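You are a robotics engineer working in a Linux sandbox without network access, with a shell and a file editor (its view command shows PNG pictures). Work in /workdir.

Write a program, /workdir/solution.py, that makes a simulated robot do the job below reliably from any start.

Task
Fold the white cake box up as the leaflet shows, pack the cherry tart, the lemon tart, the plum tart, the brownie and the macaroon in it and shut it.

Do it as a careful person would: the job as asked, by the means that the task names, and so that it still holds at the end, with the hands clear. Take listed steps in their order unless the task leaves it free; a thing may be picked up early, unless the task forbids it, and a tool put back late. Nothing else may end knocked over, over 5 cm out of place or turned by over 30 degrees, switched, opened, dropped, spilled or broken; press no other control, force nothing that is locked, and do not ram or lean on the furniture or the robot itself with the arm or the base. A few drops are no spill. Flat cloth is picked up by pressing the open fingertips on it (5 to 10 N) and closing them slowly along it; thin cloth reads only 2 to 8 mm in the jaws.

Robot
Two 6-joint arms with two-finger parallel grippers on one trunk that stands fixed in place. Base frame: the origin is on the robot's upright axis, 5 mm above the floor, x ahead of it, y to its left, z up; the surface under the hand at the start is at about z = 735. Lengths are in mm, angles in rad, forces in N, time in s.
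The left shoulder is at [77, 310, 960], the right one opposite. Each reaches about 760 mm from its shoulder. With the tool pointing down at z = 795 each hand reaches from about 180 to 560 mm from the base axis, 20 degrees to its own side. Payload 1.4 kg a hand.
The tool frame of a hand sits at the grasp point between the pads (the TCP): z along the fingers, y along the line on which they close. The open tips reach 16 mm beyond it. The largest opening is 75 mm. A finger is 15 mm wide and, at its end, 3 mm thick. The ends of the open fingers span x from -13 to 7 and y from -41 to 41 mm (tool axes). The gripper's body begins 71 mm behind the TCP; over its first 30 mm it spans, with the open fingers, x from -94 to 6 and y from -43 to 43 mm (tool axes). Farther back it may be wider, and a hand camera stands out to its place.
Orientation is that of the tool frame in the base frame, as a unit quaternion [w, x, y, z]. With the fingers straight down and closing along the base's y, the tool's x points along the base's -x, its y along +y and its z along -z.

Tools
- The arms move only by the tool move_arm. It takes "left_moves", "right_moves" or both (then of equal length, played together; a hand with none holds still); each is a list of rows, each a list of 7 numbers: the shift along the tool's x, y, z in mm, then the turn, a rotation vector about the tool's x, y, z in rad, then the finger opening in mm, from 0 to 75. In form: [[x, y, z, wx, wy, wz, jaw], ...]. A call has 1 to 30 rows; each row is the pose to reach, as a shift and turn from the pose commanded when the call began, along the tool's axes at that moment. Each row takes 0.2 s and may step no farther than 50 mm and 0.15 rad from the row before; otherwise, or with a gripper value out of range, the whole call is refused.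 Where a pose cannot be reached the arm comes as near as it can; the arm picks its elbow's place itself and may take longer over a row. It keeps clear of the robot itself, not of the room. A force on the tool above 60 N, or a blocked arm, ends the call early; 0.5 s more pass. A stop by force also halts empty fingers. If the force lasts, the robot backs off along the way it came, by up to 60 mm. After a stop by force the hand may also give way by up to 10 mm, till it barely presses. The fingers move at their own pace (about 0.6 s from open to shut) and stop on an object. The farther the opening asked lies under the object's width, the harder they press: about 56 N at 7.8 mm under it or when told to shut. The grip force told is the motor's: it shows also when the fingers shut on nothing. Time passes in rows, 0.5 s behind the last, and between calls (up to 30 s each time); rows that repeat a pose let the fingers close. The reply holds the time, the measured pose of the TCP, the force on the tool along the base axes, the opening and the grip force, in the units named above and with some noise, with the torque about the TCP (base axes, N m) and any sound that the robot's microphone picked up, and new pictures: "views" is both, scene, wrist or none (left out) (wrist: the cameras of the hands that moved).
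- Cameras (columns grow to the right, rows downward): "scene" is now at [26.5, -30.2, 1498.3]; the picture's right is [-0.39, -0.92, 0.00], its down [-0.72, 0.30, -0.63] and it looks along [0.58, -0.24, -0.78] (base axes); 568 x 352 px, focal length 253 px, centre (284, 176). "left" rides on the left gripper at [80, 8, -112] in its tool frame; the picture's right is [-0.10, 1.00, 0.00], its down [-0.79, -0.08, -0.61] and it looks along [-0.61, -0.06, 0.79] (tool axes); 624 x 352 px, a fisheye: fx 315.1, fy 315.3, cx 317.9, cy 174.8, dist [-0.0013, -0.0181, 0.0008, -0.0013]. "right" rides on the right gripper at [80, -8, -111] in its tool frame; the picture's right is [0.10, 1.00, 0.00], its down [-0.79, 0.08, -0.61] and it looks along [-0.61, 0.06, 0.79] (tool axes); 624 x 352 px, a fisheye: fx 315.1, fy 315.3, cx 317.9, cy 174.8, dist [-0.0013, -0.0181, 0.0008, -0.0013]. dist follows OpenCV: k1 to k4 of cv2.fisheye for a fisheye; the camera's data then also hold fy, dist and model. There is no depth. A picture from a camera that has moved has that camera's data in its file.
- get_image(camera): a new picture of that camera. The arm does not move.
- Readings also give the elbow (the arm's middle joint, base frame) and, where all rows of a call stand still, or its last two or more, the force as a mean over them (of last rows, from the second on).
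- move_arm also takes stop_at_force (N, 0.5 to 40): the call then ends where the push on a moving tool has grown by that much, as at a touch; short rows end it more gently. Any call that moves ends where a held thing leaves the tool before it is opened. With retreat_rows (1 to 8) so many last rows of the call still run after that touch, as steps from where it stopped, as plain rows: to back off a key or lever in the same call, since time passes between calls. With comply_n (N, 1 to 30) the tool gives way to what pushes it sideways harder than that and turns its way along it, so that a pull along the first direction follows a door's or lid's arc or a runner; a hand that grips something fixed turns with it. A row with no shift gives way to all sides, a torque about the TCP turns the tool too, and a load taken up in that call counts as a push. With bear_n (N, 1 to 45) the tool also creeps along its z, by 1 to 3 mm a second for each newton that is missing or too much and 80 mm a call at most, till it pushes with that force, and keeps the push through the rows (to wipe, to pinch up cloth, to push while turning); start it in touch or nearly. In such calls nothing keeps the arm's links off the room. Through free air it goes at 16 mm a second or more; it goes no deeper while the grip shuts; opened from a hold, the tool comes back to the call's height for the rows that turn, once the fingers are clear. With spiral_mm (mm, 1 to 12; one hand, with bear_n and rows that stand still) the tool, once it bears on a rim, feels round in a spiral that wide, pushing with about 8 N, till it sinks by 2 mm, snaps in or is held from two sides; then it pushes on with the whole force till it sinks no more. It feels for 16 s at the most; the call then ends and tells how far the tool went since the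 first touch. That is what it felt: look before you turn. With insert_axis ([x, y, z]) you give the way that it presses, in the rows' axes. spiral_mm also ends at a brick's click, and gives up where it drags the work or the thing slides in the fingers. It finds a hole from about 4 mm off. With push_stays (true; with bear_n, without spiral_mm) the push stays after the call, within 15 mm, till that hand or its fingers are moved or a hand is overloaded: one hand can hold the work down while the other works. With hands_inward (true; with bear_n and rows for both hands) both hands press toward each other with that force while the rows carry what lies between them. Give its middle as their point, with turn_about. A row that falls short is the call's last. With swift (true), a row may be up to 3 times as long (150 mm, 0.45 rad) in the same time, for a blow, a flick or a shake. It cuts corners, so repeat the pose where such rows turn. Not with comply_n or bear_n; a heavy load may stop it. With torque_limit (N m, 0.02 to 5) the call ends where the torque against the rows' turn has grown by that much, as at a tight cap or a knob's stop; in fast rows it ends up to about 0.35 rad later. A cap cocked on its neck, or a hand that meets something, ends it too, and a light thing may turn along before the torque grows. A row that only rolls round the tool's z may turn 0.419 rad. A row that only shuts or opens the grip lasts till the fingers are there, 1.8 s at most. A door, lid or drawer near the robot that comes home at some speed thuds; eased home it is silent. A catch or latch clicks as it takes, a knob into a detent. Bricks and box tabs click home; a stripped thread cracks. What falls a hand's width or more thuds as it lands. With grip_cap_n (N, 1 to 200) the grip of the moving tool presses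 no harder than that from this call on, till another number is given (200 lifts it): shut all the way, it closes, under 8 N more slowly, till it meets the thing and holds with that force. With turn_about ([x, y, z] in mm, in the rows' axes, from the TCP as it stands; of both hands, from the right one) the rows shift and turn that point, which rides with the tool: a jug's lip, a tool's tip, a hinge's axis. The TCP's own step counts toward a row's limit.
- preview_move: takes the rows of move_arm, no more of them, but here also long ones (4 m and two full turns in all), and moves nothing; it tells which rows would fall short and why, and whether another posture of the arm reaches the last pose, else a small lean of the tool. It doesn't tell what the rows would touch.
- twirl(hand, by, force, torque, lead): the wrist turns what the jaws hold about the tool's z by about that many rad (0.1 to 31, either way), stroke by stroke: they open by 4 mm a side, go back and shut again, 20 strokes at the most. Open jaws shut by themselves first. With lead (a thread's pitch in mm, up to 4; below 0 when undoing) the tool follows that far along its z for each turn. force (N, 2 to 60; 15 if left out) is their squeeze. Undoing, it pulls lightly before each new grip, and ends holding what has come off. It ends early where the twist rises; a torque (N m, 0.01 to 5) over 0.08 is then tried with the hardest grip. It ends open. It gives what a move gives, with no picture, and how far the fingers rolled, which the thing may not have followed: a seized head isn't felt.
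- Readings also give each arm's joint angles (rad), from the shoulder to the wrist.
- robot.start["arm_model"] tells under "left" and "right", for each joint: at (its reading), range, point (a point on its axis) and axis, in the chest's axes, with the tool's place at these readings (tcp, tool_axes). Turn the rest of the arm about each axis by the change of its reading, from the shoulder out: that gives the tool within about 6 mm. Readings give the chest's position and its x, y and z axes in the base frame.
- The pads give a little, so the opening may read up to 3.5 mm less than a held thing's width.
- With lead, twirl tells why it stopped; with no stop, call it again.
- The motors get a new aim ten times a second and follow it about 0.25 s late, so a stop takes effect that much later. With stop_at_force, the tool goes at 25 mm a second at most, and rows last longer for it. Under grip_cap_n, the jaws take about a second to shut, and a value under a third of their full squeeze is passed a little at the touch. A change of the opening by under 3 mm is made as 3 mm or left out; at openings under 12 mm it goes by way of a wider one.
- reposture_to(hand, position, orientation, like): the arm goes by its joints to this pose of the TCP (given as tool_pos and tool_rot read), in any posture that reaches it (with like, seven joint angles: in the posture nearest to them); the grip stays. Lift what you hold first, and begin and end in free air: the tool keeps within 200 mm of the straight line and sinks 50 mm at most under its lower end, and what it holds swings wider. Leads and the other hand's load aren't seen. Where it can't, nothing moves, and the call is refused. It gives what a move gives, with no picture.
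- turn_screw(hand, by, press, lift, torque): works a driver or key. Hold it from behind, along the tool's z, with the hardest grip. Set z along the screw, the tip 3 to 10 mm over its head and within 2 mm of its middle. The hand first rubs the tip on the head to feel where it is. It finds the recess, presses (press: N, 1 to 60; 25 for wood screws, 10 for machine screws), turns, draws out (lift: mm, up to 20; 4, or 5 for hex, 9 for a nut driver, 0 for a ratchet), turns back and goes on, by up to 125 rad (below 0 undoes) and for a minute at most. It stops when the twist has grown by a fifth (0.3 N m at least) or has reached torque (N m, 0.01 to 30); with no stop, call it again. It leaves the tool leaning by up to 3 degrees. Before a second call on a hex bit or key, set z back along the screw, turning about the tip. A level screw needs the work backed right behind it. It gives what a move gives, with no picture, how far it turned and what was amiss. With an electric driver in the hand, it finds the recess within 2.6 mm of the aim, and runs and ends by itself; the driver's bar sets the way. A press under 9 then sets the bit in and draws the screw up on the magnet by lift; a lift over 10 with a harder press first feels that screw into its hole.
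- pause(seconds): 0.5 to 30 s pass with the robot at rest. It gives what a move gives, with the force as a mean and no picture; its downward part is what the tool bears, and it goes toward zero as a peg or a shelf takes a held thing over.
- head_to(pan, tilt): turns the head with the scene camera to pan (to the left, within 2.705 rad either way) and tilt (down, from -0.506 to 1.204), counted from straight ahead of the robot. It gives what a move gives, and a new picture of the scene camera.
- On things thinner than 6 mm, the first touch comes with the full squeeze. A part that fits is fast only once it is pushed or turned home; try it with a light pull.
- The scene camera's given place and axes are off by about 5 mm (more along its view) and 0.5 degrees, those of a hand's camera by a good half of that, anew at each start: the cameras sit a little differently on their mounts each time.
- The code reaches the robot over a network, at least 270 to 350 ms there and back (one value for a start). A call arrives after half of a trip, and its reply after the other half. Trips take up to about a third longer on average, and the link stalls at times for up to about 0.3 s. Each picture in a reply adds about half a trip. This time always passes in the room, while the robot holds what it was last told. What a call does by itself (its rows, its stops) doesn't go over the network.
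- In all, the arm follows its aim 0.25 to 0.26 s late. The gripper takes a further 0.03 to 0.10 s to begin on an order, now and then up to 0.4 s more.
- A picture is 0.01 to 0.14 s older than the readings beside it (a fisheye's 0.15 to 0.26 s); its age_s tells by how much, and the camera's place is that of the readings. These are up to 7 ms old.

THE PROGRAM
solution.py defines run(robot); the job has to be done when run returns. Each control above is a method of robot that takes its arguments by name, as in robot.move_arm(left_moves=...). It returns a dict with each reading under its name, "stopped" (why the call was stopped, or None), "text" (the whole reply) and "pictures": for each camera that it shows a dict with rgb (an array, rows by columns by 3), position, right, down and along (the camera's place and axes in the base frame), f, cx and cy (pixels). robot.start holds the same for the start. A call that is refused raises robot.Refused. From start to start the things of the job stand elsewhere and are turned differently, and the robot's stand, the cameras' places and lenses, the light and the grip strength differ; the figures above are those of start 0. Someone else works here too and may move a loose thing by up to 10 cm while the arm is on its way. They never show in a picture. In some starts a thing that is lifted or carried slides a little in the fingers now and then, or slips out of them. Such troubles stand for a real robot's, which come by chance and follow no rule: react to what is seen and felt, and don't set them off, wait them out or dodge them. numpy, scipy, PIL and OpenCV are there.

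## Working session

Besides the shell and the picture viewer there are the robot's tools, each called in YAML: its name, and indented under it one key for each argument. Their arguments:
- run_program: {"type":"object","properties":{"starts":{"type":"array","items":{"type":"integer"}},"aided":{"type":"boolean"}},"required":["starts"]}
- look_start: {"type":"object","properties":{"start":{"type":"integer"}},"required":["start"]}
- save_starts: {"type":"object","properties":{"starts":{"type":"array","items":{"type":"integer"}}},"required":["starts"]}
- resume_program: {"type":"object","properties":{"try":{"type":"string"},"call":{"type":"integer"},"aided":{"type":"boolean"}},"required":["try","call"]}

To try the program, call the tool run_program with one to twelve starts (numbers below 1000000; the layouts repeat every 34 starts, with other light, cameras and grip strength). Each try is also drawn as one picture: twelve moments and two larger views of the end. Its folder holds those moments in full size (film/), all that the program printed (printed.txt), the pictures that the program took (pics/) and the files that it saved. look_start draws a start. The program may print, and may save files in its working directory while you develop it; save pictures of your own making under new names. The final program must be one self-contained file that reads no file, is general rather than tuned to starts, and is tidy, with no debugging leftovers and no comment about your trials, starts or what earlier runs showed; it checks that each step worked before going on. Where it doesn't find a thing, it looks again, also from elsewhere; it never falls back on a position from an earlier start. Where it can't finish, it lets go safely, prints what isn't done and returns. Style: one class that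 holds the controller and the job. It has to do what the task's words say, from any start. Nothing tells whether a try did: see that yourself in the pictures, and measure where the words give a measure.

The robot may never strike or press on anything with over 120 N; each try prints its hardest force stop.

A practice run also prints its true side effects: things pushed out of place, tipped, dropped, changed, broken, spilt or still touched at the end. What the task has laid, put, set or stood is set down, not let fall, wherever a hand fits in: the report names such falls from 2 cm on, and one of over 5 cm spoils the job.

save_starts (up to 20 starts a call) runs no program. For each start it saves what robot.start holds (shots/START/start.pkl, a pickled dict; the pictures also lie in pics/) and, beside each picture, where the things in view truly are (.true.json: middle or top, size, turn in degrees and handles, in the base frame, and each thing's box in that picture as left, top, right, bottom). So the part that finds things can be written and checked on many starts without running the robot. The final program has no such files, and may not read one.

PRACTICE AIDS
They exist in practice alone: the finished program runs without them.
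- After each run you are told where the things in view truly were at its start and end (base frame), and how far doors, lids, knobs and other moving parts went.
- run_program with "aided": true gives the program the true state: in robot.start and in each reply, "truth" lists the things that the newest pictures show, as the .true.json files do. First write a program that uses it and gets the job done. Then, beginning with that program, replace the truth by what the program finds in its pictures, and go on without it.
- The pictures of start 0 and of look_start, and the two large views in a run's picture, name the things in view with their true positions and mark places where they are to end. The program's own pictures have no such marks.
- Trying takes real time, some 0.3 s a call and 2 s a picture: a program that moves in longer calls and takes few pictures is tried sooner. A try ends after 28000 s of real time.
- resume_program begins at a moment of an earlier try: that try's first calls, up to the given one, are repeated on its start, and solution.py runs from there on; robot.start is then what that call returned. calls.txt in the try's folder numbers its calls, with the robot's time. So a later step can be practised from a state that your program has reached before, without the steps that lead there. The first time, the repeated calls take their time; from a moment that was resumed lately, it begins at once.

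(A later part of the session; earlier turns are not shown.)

```bash
cd /workdir/dev; rm -f /tmp/*.png; python3 ov.py 2 1.2 181_168:L:12 181_150:L:9; cat > /tmp/t.py <<'E'
from ov import *
from scipy.spatial.distance import cdist
for run,n in (('181_start168',12),('181_start150',9),('181_start161',9)):
    s,r,e=at(load(run),n); s.loose={}; v=s.views(r['pictures'])[0]; P=s.open_places(); m=np.r_[S.GRID[s.board].mean(0), s.x[2]]; P=P[cdist(P[:,:3],[m])[:,0]<220]
    for k in S.PASTRIES:
        t=np.array(s.truth[k]['centre']); near=P[cdist(P[:,:2],[t[:2]])[:,0]<20]
        a=s.spot(v,k,P); b=s.spot(v,k,P,None,S.SUNLIGHT); c=s.spot(v,k,near); 
        px=S.project(v[1],S.apply(S.inverse(s.camera(*v[:2])),c[1][:3]+S.PASTRIES[k].face.mean(0))).astype(int); col=s.looks(v,k,0)[px[1]-3:px[1]+4,px[0]-3:px[0]+4].mean((0,1))
        print(run,k,f'{a[0]:.2f}',(a[1][:2]-t[:2]).round(),f'sun {b[0]:.2f}',(b[1][:2]-t[:2]).round(),f'near {c[0]:.2f}',[round(float(x),2) for x in col])
E
python3 - < /tmp/t.py; grep -n "^COLOURS" -B2 -A16 p0_head.py
```

```text
181_start168 cherry tart 1.01 [7. 3.] sun 1.00 [7. 3.] near 1.01 [1.09, -0.01, -0.93, 1.0]
181_start168 lemon tart 0.96 [4. 5.] sun 0.92 [5. 4.] near 0.96 [0.19, 1.34, -0.33, 1.0]
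181_start168 plum tart 1.13 [7. 2.] sun 1.07 [7. 3.] near 1.13 [0.57, -0.5, -0.94, 0.96]
181_start168 brownie 0.26 [8. 6.] sun 0.37 [6. 5.] near 0.26 [0.28, 0.15, -0.9, 0.0]
181_start168 macaroon 0.76 [7. 2.] sun 0.51 [7. 2.] near 0.76 [0.08, 0.23, 0.2, 0.96]
181_start150 cherry tart 0.55 [-45. 149.] sun 0.42 [-46. 148.] near 0.16 [-0.01, -0.06, -0.64, 0.0]
181_start150 lemon tart 0.98 [-1. -1.] sun 0.84 [-1. -1.] near 0.98 [0.15, 1.23, -0.28, 1.0]
181_start150 plum tart 1.09 [ 2. -4.] sun 0.98 [ 1. -5.] near 1.09 [0.57, -0.52, -0.96, 0.96]
181_start150 brownie 0.75 [ 3. -7.] sun 0.33 [-2. -3.] near 0.75 [0.27, 0.06, -0.92, 0.94]
181_start150 macaroon 0.49 [ 0. -4.] sun 0.14 [ -36. -134.] near 0.49 [0.12, 0.19, 0.15, 0.57]
181_start161 cherry tart 1.00 [-7.  3.] sun 0.93 [-7.  3.] near 1.00 [1.06, -0.02, -1.31, 1.0]
181_start161 lemon tart 0.93 [-11.   5.] sun 0.87 [-10.   4.] near 0.93 [0.19, 1.12, -0.52, 1.0]
181_start161 plum tart 1.06 [-8.  4.] sun 0.89 [-8.  4.] near 1.06 [0.49, -0.44, -1.14, 0.97]
181_start161 brownie 0.41 [-7.  4.] sun 0.36 [-62.   8.] near 0.41 [0.24, 0.05, -1.19, 0.83]
181_start161 macaroon 0.83 [-8.  3.] sun 0.73 [-8.  3.] near 0.83 [0.15, 0.28, -0.09, 1.0]
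235-
236-# Colours against the white card's, as logarithms of red to green, green to blue and brightness: means and spreads.
237:COLOURS = {'cherry tart': ((1.1, 0, -1.2), (.3, .27, .35)),
238-           'lemon tart': ((.19, 1.2, -.5), (.06, .27, .35)),
239-           'plum tart': ((.48, -.4, -1.1), (.15, .25, .35)),
240-           'brownie': ((.25, .1, -1.15), (.05, .06, .35)),
241-           'macaroon': ((.13, .24, -.1), (.045, .05, .3)),
242-           'glaze': ((.06, -.19, -.6), (.08, .05, .4)),
243-           'crust': ((.23, .48, -.4), (.05, .1, .35)),
244-           'board': ((.29, .33, -.75), (.055, .09, .35)),
245-           'table': ((-.25, .1, -.7), (.12, .08, .45)),
246-           'grey': ((0, 0, -.5), (.04, .05, .7))}
247-IN_GLARE = {'cherry tart': ('plum tart', 'brownie'), 'plum tart': ('brownie',), 'lemon tart': ('macaroon',)}
248-
249-# How sunlight on a pastry, which does not fall on the card, changes its colour.
250-SUNLIGHT = (.04, .11, .3)
251-
252-# Weights for the logarithms of red, green and blue that tell the green table from all else.
253-GREEN = np.array([-.7, 1, -.3], np.float32)
```

View /tmp/a.png

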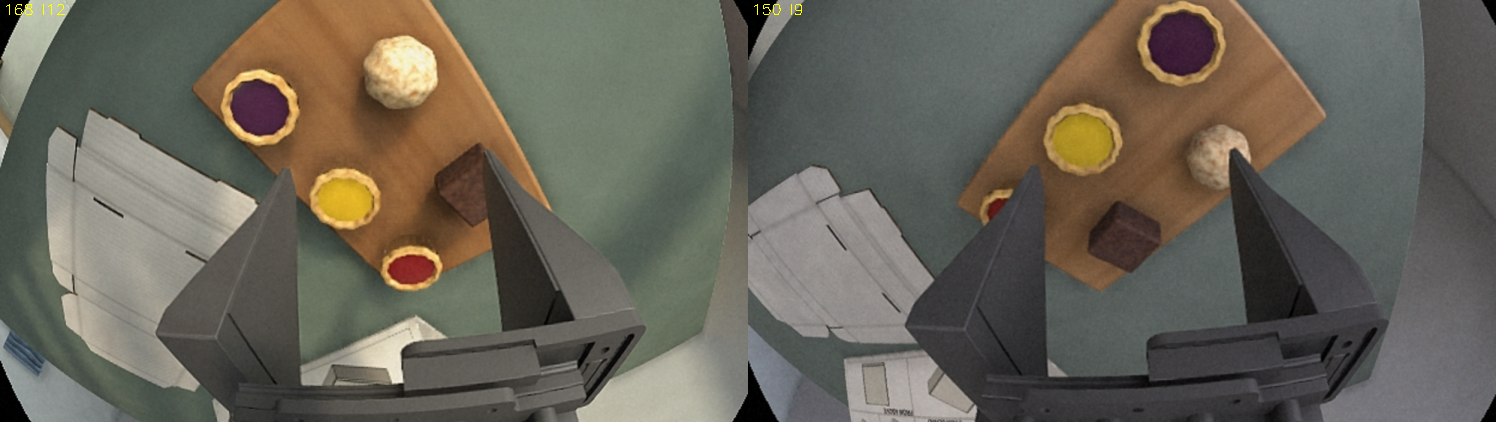

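```bash
cd /workdir/dev; cat > /tmp/e.py <<'E'
from ed import sub
sub('p6_pack.py','''where the head's word will not do."""
        doubted = self.loose.pop(kind, None)
''','''where the head's word will not do.

        The fingers hide other places when they are shut than when they are open.
        """
        def look(jaw):
            reply, places = self.travel(hand, vantage, jaw, hold=4, views='wrist', grip=200), self.open_places()
            return self.seek(self.views(reply['pictures'])[0], kind, places[cdist(places[:, :3], [middle])[:, 0] < 220])

        doubted = self.loose.pop(kind, None)
''')
sub('p6_pack.py','''                reply = self.travel(hand, self.vantage(hand, middle, 260), 75., hold=2, views='wrist')
                places = self.open_places()
                merit, place = self.seek(self.views(reply['pictures'])[0], kind, places[cdist(places[:, :3], [middle])[:, 0] < 220])
                if merit > .4:
''','''                vantage = self.vantage(hand, middle, 260)
                merit, place = max(look(6.), look(75.), key=lambda found: found[0])
                if merit > .35:
''')
E
python3 - < /tmp/e.py; ./mk.sh dev/e_se.py
```

```text
(no output)
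```

run_program:
  starts: [168,150]
  aided: true

```text
start 168: the program ran to its end; ended at 88 s after 22 calls; force stops 0; side effects: none; picture: runs/182_start168/film.png
truly, at the start (base frame, mm): white cake box middle [437.0, -155.0, 745.0], turned -154.0 degrees; cherry tart middle [516.0, 118.0, 767.0], turned 8.0 degrees; white cake box inside top [438.0, -157.0, 747.0], turned -154.0 degrees; lemon tart middle [436.0, 108.0, 767.0], turned 45.0 degrees; plum tart middle [357.0, 98.0, 767.0], turned 82.0 degrees; brownie middle [470.0, 187.0, 768.0], turned 16.0 degrees; macaroon middle [381.0, 176.0, 768.0], turned 8.0 degrees; white cake box right front ear middle [284.0, -110.0, 745.0], turned to 0.0 degrees (shut 90.0, open 0.0); white cake box front wall middle [389.0, -59.0, 745.0], turned to -0.0 degrees (shut 90.0, open 0.0); white cake box wall top middle [379.0, -38.0, 745.0], turned to -0.0 degrees (shut 90.0, open 0.0); white cake box right side middle [332.0, -208.0, 745.0], turned to 0.0 degrees (shut 90.0, open 0.0); white cake box inner wall middle [368.0, -17.0, 745.0], turned to 0.0 degrees (shut 90.0, open 0.0); cooling board middle [431.0, 144.0, 750.0], turned 98.0 degrees; white cake box right back ear middle [380.0, -303.0, 745.0], turned to 0.0 degrees (shut 90.0, open 0.0); white cake box left front ear middle [493.0, -6.0, 745.0], turned to 0.0 degrees (shut 90.0, open 0.0); white cake box back wall middle [485.0, -252.0, 745.0], turned to -0.0 degrees (shut 90.0, open 0.0)
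truly, at the end (base frame, mm): white cake box middle [437.0, -155.0, 745.0], turned -154.0 degrees; cherry tart middle [516.0, 118.0, 767.0], turned 8.0 degrees; white cake box inside top [438.0, -157.0, 747.0], turned -154.0 degrees; lemon tart middle [436.0, 108.0, 767.0], turned 45.0 degrees; plum tart middle [357.0, 98.0, 767.0], turned 82.0 degrees; brownie middle [470.0, 187.0, 768.0], turned 16.0 degrees; macaroon middle [381.0, 176.0, 768.0], turned 8.0 degrees; cooling board middle [431.0, 144.0, 750.0], turned 98.0 degrees; white cake box inner wall middle [368.0, -17.0, 745.0], turned to 0.0 degrees (shut 90.0, open 0.0); white cake box left front ear middle [493.0, -6.0, 745.0], turned to 0.0 degrees (shut 90.0, open 0.0); white cake box wall top middle [379.0, -38.0, 745.0], turned to -0.0 degrees (shut 90.0, open 0.0); white cake box front wall middle [389.0, -59.0, 745.0], turned to -0.0 degrees (shut 90.0, open 0.0); white cake box right front ear middle [284.0, -110.0, 745.0], turned to 0.0 degrees (shut 90.0, open 0.0); white cake box right lid wing middle [435.0, -393.0, 745.0], turned to 0.0 degrees (shut 90.0, open 0.0); white cake box left side middle [542.0, -103.0, 745.0], turned to 0.0 degrees (shut 90.0, open 0.0); white cake box right back ear middle [380.0, -303.0, 745.0], turned to 0.0 degrees (shut 90.0, open 0.0)
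truly, parts that move: white cake box right front ear turns from 90 (shut) to 0 (open) degrees: 0 at the start, 0 to 0 on the way, 0 at the end; white cake box front wall turns from 90 (shut) to 0 (open) degrees: -0 at the start, -0 to -0 on the way, -0 at the end; white cake box wall top turns from 90 (shut) to 0 (open) degrees: -0 at the start, -0 to -0 on the way, -0 at the end; white cake box right side turns from 90 (shut) to 0 (open) degrees: 0 at the start, 0 to 0 on the way, 0 at the end; white cake box inner wall turns from 90 (shut) to 0 (open) degrees: 0 at the start, 0 to 0 on the way, 0 at the end; white cake box right back ear turns from 90 (shut) to 0 (open) degrees: 0 at the start, 0 to 0 on the way, 0 at the end; white cake box left front ear turns from 90 (shut) to 0 (open) degrees: 0 at the start, 0 to 0 on the way, 0 at the end; white cake box back wall turns from 90 (shut) to 0 (open) degrees: -0 at the start, -0 to -0 on the way, -0 at the end

start 150: the program ran to its end; ended at 68 s after 18 calls; force stops 0; side effects: none; picture: runs/182_start150/film.png
truly, at the start (base frame, mm): white cake box middle [394.0, -280.0, 737.0], turned 165.0 degrees; cherry tart middle [428.0, 33.0, 758.0], turned -72.0 degrees; white cake box inside top [394.0, -282.0, 739.0], turned 165.0 degrees; lemon tart middle [405.0, 109.0, 758.0], turned -35.0 degrees; plum tart middle [381.0, 186.0, 758.0], turned 2.0 degrees; brownie middle [489.0, 89.0, 759.0], turned -64.0 degrees; macaroon middle [462.0, 175.0, 760.0], turned -72.0 degrees; white cake box right front ear middle [309.0, -145.0, 737.0], turned to -0.0 degrees (shut 90.0, open 0.0); white cake box right side middle [281.0, -250.0, 737.0], turned to -0.0 degrees (shut 90.0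, open 0.0); white cake box front wall middle [422.0, -177.0, 737.0], turned to -0.1 degrees (shut 90.0, open 0.0); white cake box wall top middle [428.0, -154.0, 737.0], turned to 0.0 degrees (shut 90.0, open 0.0); white cake box inner wall middle [434.0, -131.0, 737.0], turned to 0.0 degrees (shut 90.0, open 0.0); white cake box right back ear middle [254.0, -353.0, 737.0], turned to 0.0 degrees (shut 90.0, open 0.0); white cake box back wall middle [366.0, -384.0, 737.0], turned to -0.0 degrees (shut 90.0, open 0.0); white cake box left front ear middle [535.0, -206.0, 737.0], turned to -0.0 degrees (shut 90.0, open 0.0); white cake box left side middle [507.0, -311.0, 737.0], turned to -0.0 degrees (shut 90.0, open 0.0)
truly, at the end (base frame, mm): white cake box middle [394.0, -280.0, 737.0], turned 165.0 degrees; cherry tart middle [428.0, 33.0, 758.0], turned -72.0 degrees; white cake box inside top [394.0, -282.0, 739.0], turned 165.0 degrees; lemon tart middle [405.0, 109.0, 758.0], turned -35.0 degrees; plum tart middle [381.0, 186.0, 758.0], turned 2.0 degrees; brownie middle [489.0, 89.0, 759.0], turned -64.0 degrees; macaroon middle [462.0, 175.0, 760.0], turned -72.0 degrees; cooling board middle [440.0, 121.0, 741.0], turned 18.0 degrees; white cake box right lid wing middle [235.0, -457.0, 737.0], turned to 0.0 degrees (shut 90.0, open 0.0); white cake box lid middle [340.0, -483.0, 737.0], turned to 0.0 degrees (shut 90.0, open 0.0); white cake box lid flap middle [315.0, -577.0, 737.0], turned to 0.1 degrees (shut 90.0, open 0.0); white cake box right back ear middle [254.0, -353.0, 737.0], turned to 0.0 degrees (shut 90.0, open 0.0); white cake box back wall middle [366.0, -384.0, 737.0], turned to -0.0 degrees (shut 90.0, open 0.0); white cake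 box inner wall middle [434.0, -131.0, 737.0], turned to 0.0 degrees (shut 90.0, open 0.0); white cake box left lid wing middle [443.0, -513.0, 737.0], turned to 0.0 degrees (shut 90.0, open 0.0); white cake box wall top middle [428.0, -154.0, 737.0], turned to 0.0 degrees (shut 90.0, open 0.0)
truly, parts that move: white cake box right front ear turns from 90 (shut) to 0 (open) degrees: -0 at the start, -0 to -0 on the way, -0 at the end; white cake box right side turns from 90 (shut) to 0 (open) degrees: -0 at the start, -0 to -0 on the way, -0 at the end; white cake box front wall turns from 90 (shut) to 0 (open) degrees: -0.1 at the start, -0.1 to -0.1 on the way, -0.1 at the end; white cake box wall top turns from 90 (shut) to 0 (open) degrees: 0 at the start, 0 to 0 on the way, 0 at the end; white cake box inner wall turns from 90 (shut) to 0 (open) degrees: 0 at the start, 0 to 0 on the way, 0 at the end; white cake box right back ear turns from 90 (shut) to 0 (open) degrees: 0 at the start, 0 to 0 on the way, 0 at the end; white cake box back wall turns from 90 (shut) to 0 (open) degrees: -0 at the start, -0 to -0 on the way, -0 at the end; white cake box left front ear turns from 90 (shut) to 0 (open) degrees: -0 at the start, -0 to -0 on the way, -0 at the end
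```

```bash
cd /workdir/dev; for n in 168 150; do ./nt.sh 182_$n | grep -vE " see |tips" | cut -c1-150; done; cat fk.sh; cat fin.sh
```

```text
 10 cherry tart head [-154. -23.] hand [6. 4.]
 12 lemon tart head None hand [4. 5.]
 14 plum tart head None hand [7. 2.]
 19 brownie head [-110. -841.] hand None
 22 macaroon head None hand [6. 1.]
 22 END t 88 cpu 12
 10 cherry tart head None hand [-4. -4.]
 12 lemon tart head None hand [-6. -1.]
 14 plum tart head None hand [-1. -4.]
 16 brownie head [-128. -755.] hand [-0. -7.]
 18 macaroon head None hand [-3. -4.]
 18 END t 67 cpu 11
#!/bin/bash
# compact fake runs, two at a time
cd /workdir; export OMP_NUM_THREADS=1 OPENBLAS_NUM_THREADS=1
printf '%s\n' "$@" | xargs -P2 -I{} sh -c 'python3 dev/fake.py {} > /tmp/fk_{}.txt 2>&1'
for n in "$@"; do echo "== $n: $(grep -E 'SLIDE|BOARD|EXC|FAIL|END|Error|DRAG' /tmp/fk_$n.txt | sed 's/  */ /g' | tr '\n' ';' | cut -c1-${W:-420})"; done
#!/bin/bash
# builds the final file
cd /workdir; python3 - <<'P'
import glob,re
t=''.join(open(f).read() for f in sorted(glob.glob('dev/p[0-9]_*.py')))
t=re.sub(r'; rep\(self,.*','',t).replace('"""\n\nclass CakeBoxPacker','"""\n\n\nclass CakeBoxPacker')
t=t.rstrip()+'\n\n\ndef run(robot):\n    CakeBoxPacker(robot).work()\n'
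open('solution.py','w').write(t); print(len(t.split('\n')),'lines; longest',max(map(len,t.split('\n'))), 'rep(' in t)
P
python3 -c "import solution"; python3 -m pyflakes solution.py 2>&1 | head; md5sum solution.py
```

```bash
cd /workdir/dev; rm -f /tmp/*.png; cat > /tmp/t.py <<'E'
from ov import *
from scipy.spatial.distance import cdist
ims=[]
for run,n in (('182_start168',15),('182_start168',16)):
    s,r,e=at(load(run),n); v=s.views(r['pictures'])[0]; P=s.open_places(); m=np.r_[S.GRID[s.board].mean(0), s.x[2]]; P=P[cdist(P[:,:3],[m])[:,0]<220]
    for k in ['brownie']:
        t=np.array(s.truth[k]['centre']); near=P[cdist(P[:,:2],[t[:2]])[:,0]<20]
        a=s.spot(v,k,P); b=s.spot(v,k,P,None,S.SUNLIGHT); c=s.spot(v,k,near); 
        px=S.project(v[1],S.apply(S.inverse(s.camera(*v[:2])),c[1][:3]+S.PASTRIES[k].face.mean(0))).astype(int); col=s.looks(v,k,0)[px[1]-3:px[1]+4,px[0]-3:px[0]+4].mean((0,1))
        print(run,k,f'{a[0]:.2f}',(a[1][:2]-t[:2]).round(),f'sun {b[0]:.2f}',(b[1][:2]-t[:2]).round(),f'near {c[0]:.2f}',[round(float(x),2) for x in col])
    if n==15: ims+=[v[1]['rgb'],127+127*s.looks(v,k,0)[...,3]]
s,r,e=at(load('182_start168'),8); v=s.views(r['pictures'])[0]; s.loose={}; m,p=s.seek(v,'brownie',s.open_places()); print(m,p)
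im=v[1]['rgb'].copy(); cv2.circle(im,tuple(map(int,S.project(v[1],S.apply(S.inverse(s.camera(*v[:2])),p[:3]+[0,0,20])))),12,(255,0,0),1); ims+=[im,127+127*s.looks(v,k,0)[...,3]]
sheet(ims,2,k=1.1)
E
python3 - < /tmp/t.py
```

```text
182_start168 brownie 0.24 [5. 4.] sun 0.65 [8. 4.] near 0.23 [0.3, 0.15, -0.75, 0.31]
182_start168 brownie 0.26 [8. 6.] sun 0.38 [6. 5.] near 0.26 [0.3, 0.16, -0.89, 0.06]
0.126639649249691 [ 377.4 -161.7  745.8   23.4]
```

View /tmp/a.png

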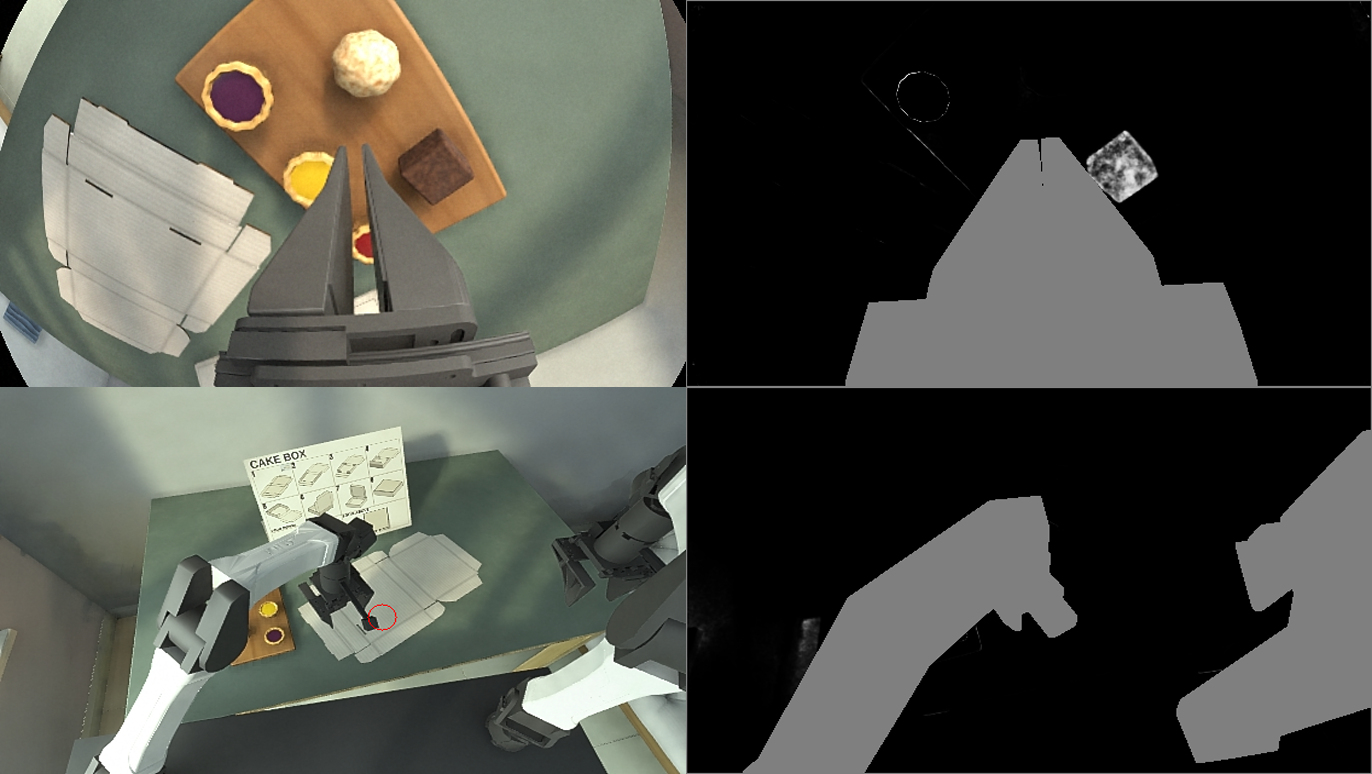

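```bash
cd /workdir/dev; cat t_sc.py | head -30; (time python3 t_sc.py 0) 2>&1 | tail -22 | cut -c1-220; cat > /tmp/e.py <<'E'
from ed import sub
sub('p6_pack.py','''    def seek(self, view, kind, places, expected=None):''','''    def seek(self, view, kind, places, expected=None, enough=.22):''')
sub('p6_pack.py','''        if found[0][0] < .22:''','''        if found[0][0] < enough:''')
sub('p6_pack.py','''            return self.seek(self.views(reply['pictures'])[0], kind, places[cdist(places[:, :3], [middle])[:, 0] < 220])''','''            near = np.linalg.norm(places[:, :3] - middle, axis=1) < 220
            return self.seek(self.views(reply['pictures'])[0], kind, places[near], enough=.35)''')
sub('p6_pack.py','''like a pastry's: from -1 to 1, and 0 where it is hidden."""''','''like a pastry's: from -1 to 1, and 0 behind a hand's own fingers."""''')
sub('p6_pack.py','''        likeness = (2 * own / (sum(odds.values()) + .02) - 1) * (1 - mask)
        return np.dstack([colour, np.pad(likeness[1:-1, 1:-1], 1)]).astype(np.float32)''','''        unseen = -1. * (name == 'scene')
        likeness = np.where(mask > 0, unseen, 2 * own / (sum(odds.values()) + .02) - 1)
        return np.dstack([colour, np.pad(likeness[1:-1, 1:-1], 1, constant_values=unseen)]).astype(np.float32)''')
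E
python3 - < /tmp/e.py; ./mk.sh;  python3 t_sc.py 0 2>&1 | tail -18 | cut -c1-220; grep -n "def pastries_show" -A16 p7_shut.py
```

```text
"""t_sc.py part: merits of the head's search for the pastries, over saved starts and logged tries"""
import sys,os,json; sys.path.insert(0,'/workdir/dev')
from ov import *
KINDS=list(S.PASTRIES); part=int(sys.argv[1]); f=f'/tmp/sc{part}.pkl'
if not os.path.exists(f):
    D=[]
    for d in sorted(glob.glob('/workdir/shots/*'))[part::2]:
        rb=R(); rb.start=pickle.load(open(d+'/start.pkl','rb')); s=S.Dev(rb); T=json.load(open(d+'/pics/000_scene.true.json')); T={t['name']:t for t in (T if isinstance(T,list) else T['things'])}
        if not all(k in T for k in KINDS): continue
        b=T['white cake box']; s.x[:3]=np.array(b['centre'])-[0,0,1.5]; s.x[5]=np.radians(b['yaw']); s.P[2,2]=1; v=s.views({'scene':rb.start['pictures']['scene']})
        s.x,s.P,_=s.fit(v,s.x,(12,9,6,6))
        try: s.map_table(v[0])
        except S.Trouble: continue
        s.learn_white(v[0])
        if 'scene' in s.white: D.append(('S'+d.split('/')[-1],s.state(),v[0],T))
    for run in [r for p in('148','159','167','168','169','175') for r in runs(p+'*')][part::2]:
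        L=load(run); es=[e for k,r,e in L if e and k=='get_image' and e['tag'].endswith('pack')]
        if es:
            s,r,e=at(L,es[0]['n']); D.append((run[9:],s.state(),s.views(r['pictures'])[0],s.truth))
    pickle.dump(D,open(f,'wb'))
rb=R(); rb.start=pickle.load(open('/workdir/shots/0/start.pkl','rb')); s=S.Dev(rb); M=[]; spot=s.spot
def sp(v,k,p,*a,**kw):
    m,q=spot(v,k,p,*a,**kw)
    if m>got.get(k,[-9])[0]: got[k]=(m,np.linalg.norm(q[:2]-T[k]['centre'][:2]))
    return m,q
s.spot=sp; s.note_pastry=lambda k,p: S.CakeBoxPacker.note_pastry(s,k,p); C=[]
for lab,st,v,T in pickle.load(open(f,'rb')):
    s.__dict__.update(st); got={}; S.CakeBoxPacker.find_pastries(s,v); M.append([got[k][0] for k in KINDS])
    def col(rgb): r,g,b=np.log((rgb+8)/(s.white['scene']+8)); return np.array([r-g,g-b,(r+g+b)/3],float)
    rgb,sh=s.from_above(v,S.GRID,s.x[2]+12); cb=col(np.median(rgb[sh&(S.depth(s.board)>8)],0))
S14    c0.75/8 l0.55/7 p0.47/10 b0.44/6 m0.18/339 board [0.35, 0.47, -0.65] brownie [0.31, 0.16, -0.92]
102    c0.58/20 l0.51/19 p0.40/17 b0.43/15 m0.56/21 board [0.27, 0.32, -0.66] brownie [0.21, 0.06, -0.85]
104    c0.66/6 l0.55/7 p0.35/7 b0.25/2 m0.47/5 board [0.28, 0.46, -0.64] brownie [0.25, 0.17, -1.07]
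118    c0.69/23 l0.63/23 p0.62/22 b0.49/26 m0.49/25 board [0.21, 0.27, -0.66] brownie [0.24, 0.2, -0.87]
128    c0.68/13 l0.52/15 p0.43/14 b0.28/16 m0.52/12 board [0.26, 0.23, -0.62] brownie [0.27, 0.1, -0.99]
38 [[0.6, 0.49, 0.4, 0.33, 0.39], [0.75, 0.61, 0.58, 0.46, 0.52]]
[0.27, 0.32, -0.66, 0.23, 0.08, -1.0] [0.033, 0.054, 0.086, 0.028, 0.043, 0.098] [0.028, 0.052, 0.063]

real	0m25.101s
user	0m23.937s
sys	0m1.400s
S14    c0.75/8 l0.55/7 p0.48/10 b0.44/6 m0.17/267 board [0.35, 0.47, -0.65] brownie [0.31, 0.16, -0.92]
102    c0.58/20 l0.51/19 p0.40/17 b0.43/15 m0.56/21 board [0.27, 0.32, -0.66] brownie [0.21, 0.06, -0.85]
104    c0.66/6 l0.55/7 p0.35/7 b0.26/5 m0.47/5 board [0.28, 0.46, -0.64] brownie [0.26, 0.16, -1.05]
118    c0.69/23 l0.63/23 p0.62/22 b0.49/26 m0.49/25 board [0.21, 0.27, -0.66] brownie [0.24, 0.2, -0.87]
128    c0.68/13 l0.52/15 p0.43/14 b0.28/16 m0.52/12 board [0.26, 0.23, -0.62] brownie [0.27, 0.1, -0.99]
38 [[0.6, 0.49, 0.4, 0.33, 0.39], [0.75, 0.61, 0.58, 0.46, 0.52]]
[0.27, 0.32, -0.66, 0.23, 0.08, -1.0] [0.033, 0.054, 0.086, 0.028, 0.043, 0.098] [0.028, 0.053, 0.063]
126:    def pastries_show(self, reply):
127-        """Whether the head sees most of the pastries in or about the box."""
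128-        view = self.views(reply['pictures'])[0]
129-        places = np.insert(apply(self.box(), list(product(*[range(-96, 97, 8)] * 2, [CARD]))), 3, 0, 1)
130-        return sum(self.spot(view, kind, places)[0] > .25 for kind in self.packed) > len(PASTRIES) / 2
131-
132-    def shut(self, choice):
133-        """Brings the lid down, if it is not, and sees with both hands away that it lies level and hides the pastries."""
134-        if not self.lid_level():
135-            self.bring_down(*choice)
136-        self.park(*HANDS)
137-        if not self.lid_level() or self.pastries_show(self.call('get_image', camera='scene')):
138-            self.loosen(back=(52, 8), lid=(48, 8), flap=(55, 10))
139-            raise Trouble('the lid does not stay down')
```

```bash
cd /workdir; dev/mk.sh; W=400 dev/fk.sh 0 18; dev/fin.sh; cp solution.py dev/final_2.py
```

```text
== 0:  6 FAIL a fingertip has no room to draw a thing nearer ['draw_board:2439', 'draw_board:1760', 'draw:1744']; 60 SLIDE [ 450.2 -250.8 178.6] -> [ 430. -250. 185.];116 SLIDE [ 430. -250. 185.] -> [ 475. -225. 169.];216 SLIDE [ 475. -225. 169.] -> [ 475. -100. 201.];233 SLIDE [ 475. -100. 201.] -> [ 460. -100. 177.];320 END t 1054 cpu 71;
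== 18:  23 SLIDE [ 332.5 -170. 189.8] -> [ 400. -200. 177.]; 58 SLIDE [ 400. -200. 177.] -> [ 370. -150. 177.];111 SLIDE [ 370. -150. 177.] -> [ 385. -175. 185.];168 SLIDE [ 385. -175. 185.] -> [ 370. -200. 185.];310 END t 1019 cpu 113;
2376 lines; longest 141 False
python3.13: No module named pyflakes
f170481c09e9fe85b0b1c7ad264e9771  solution.py
```

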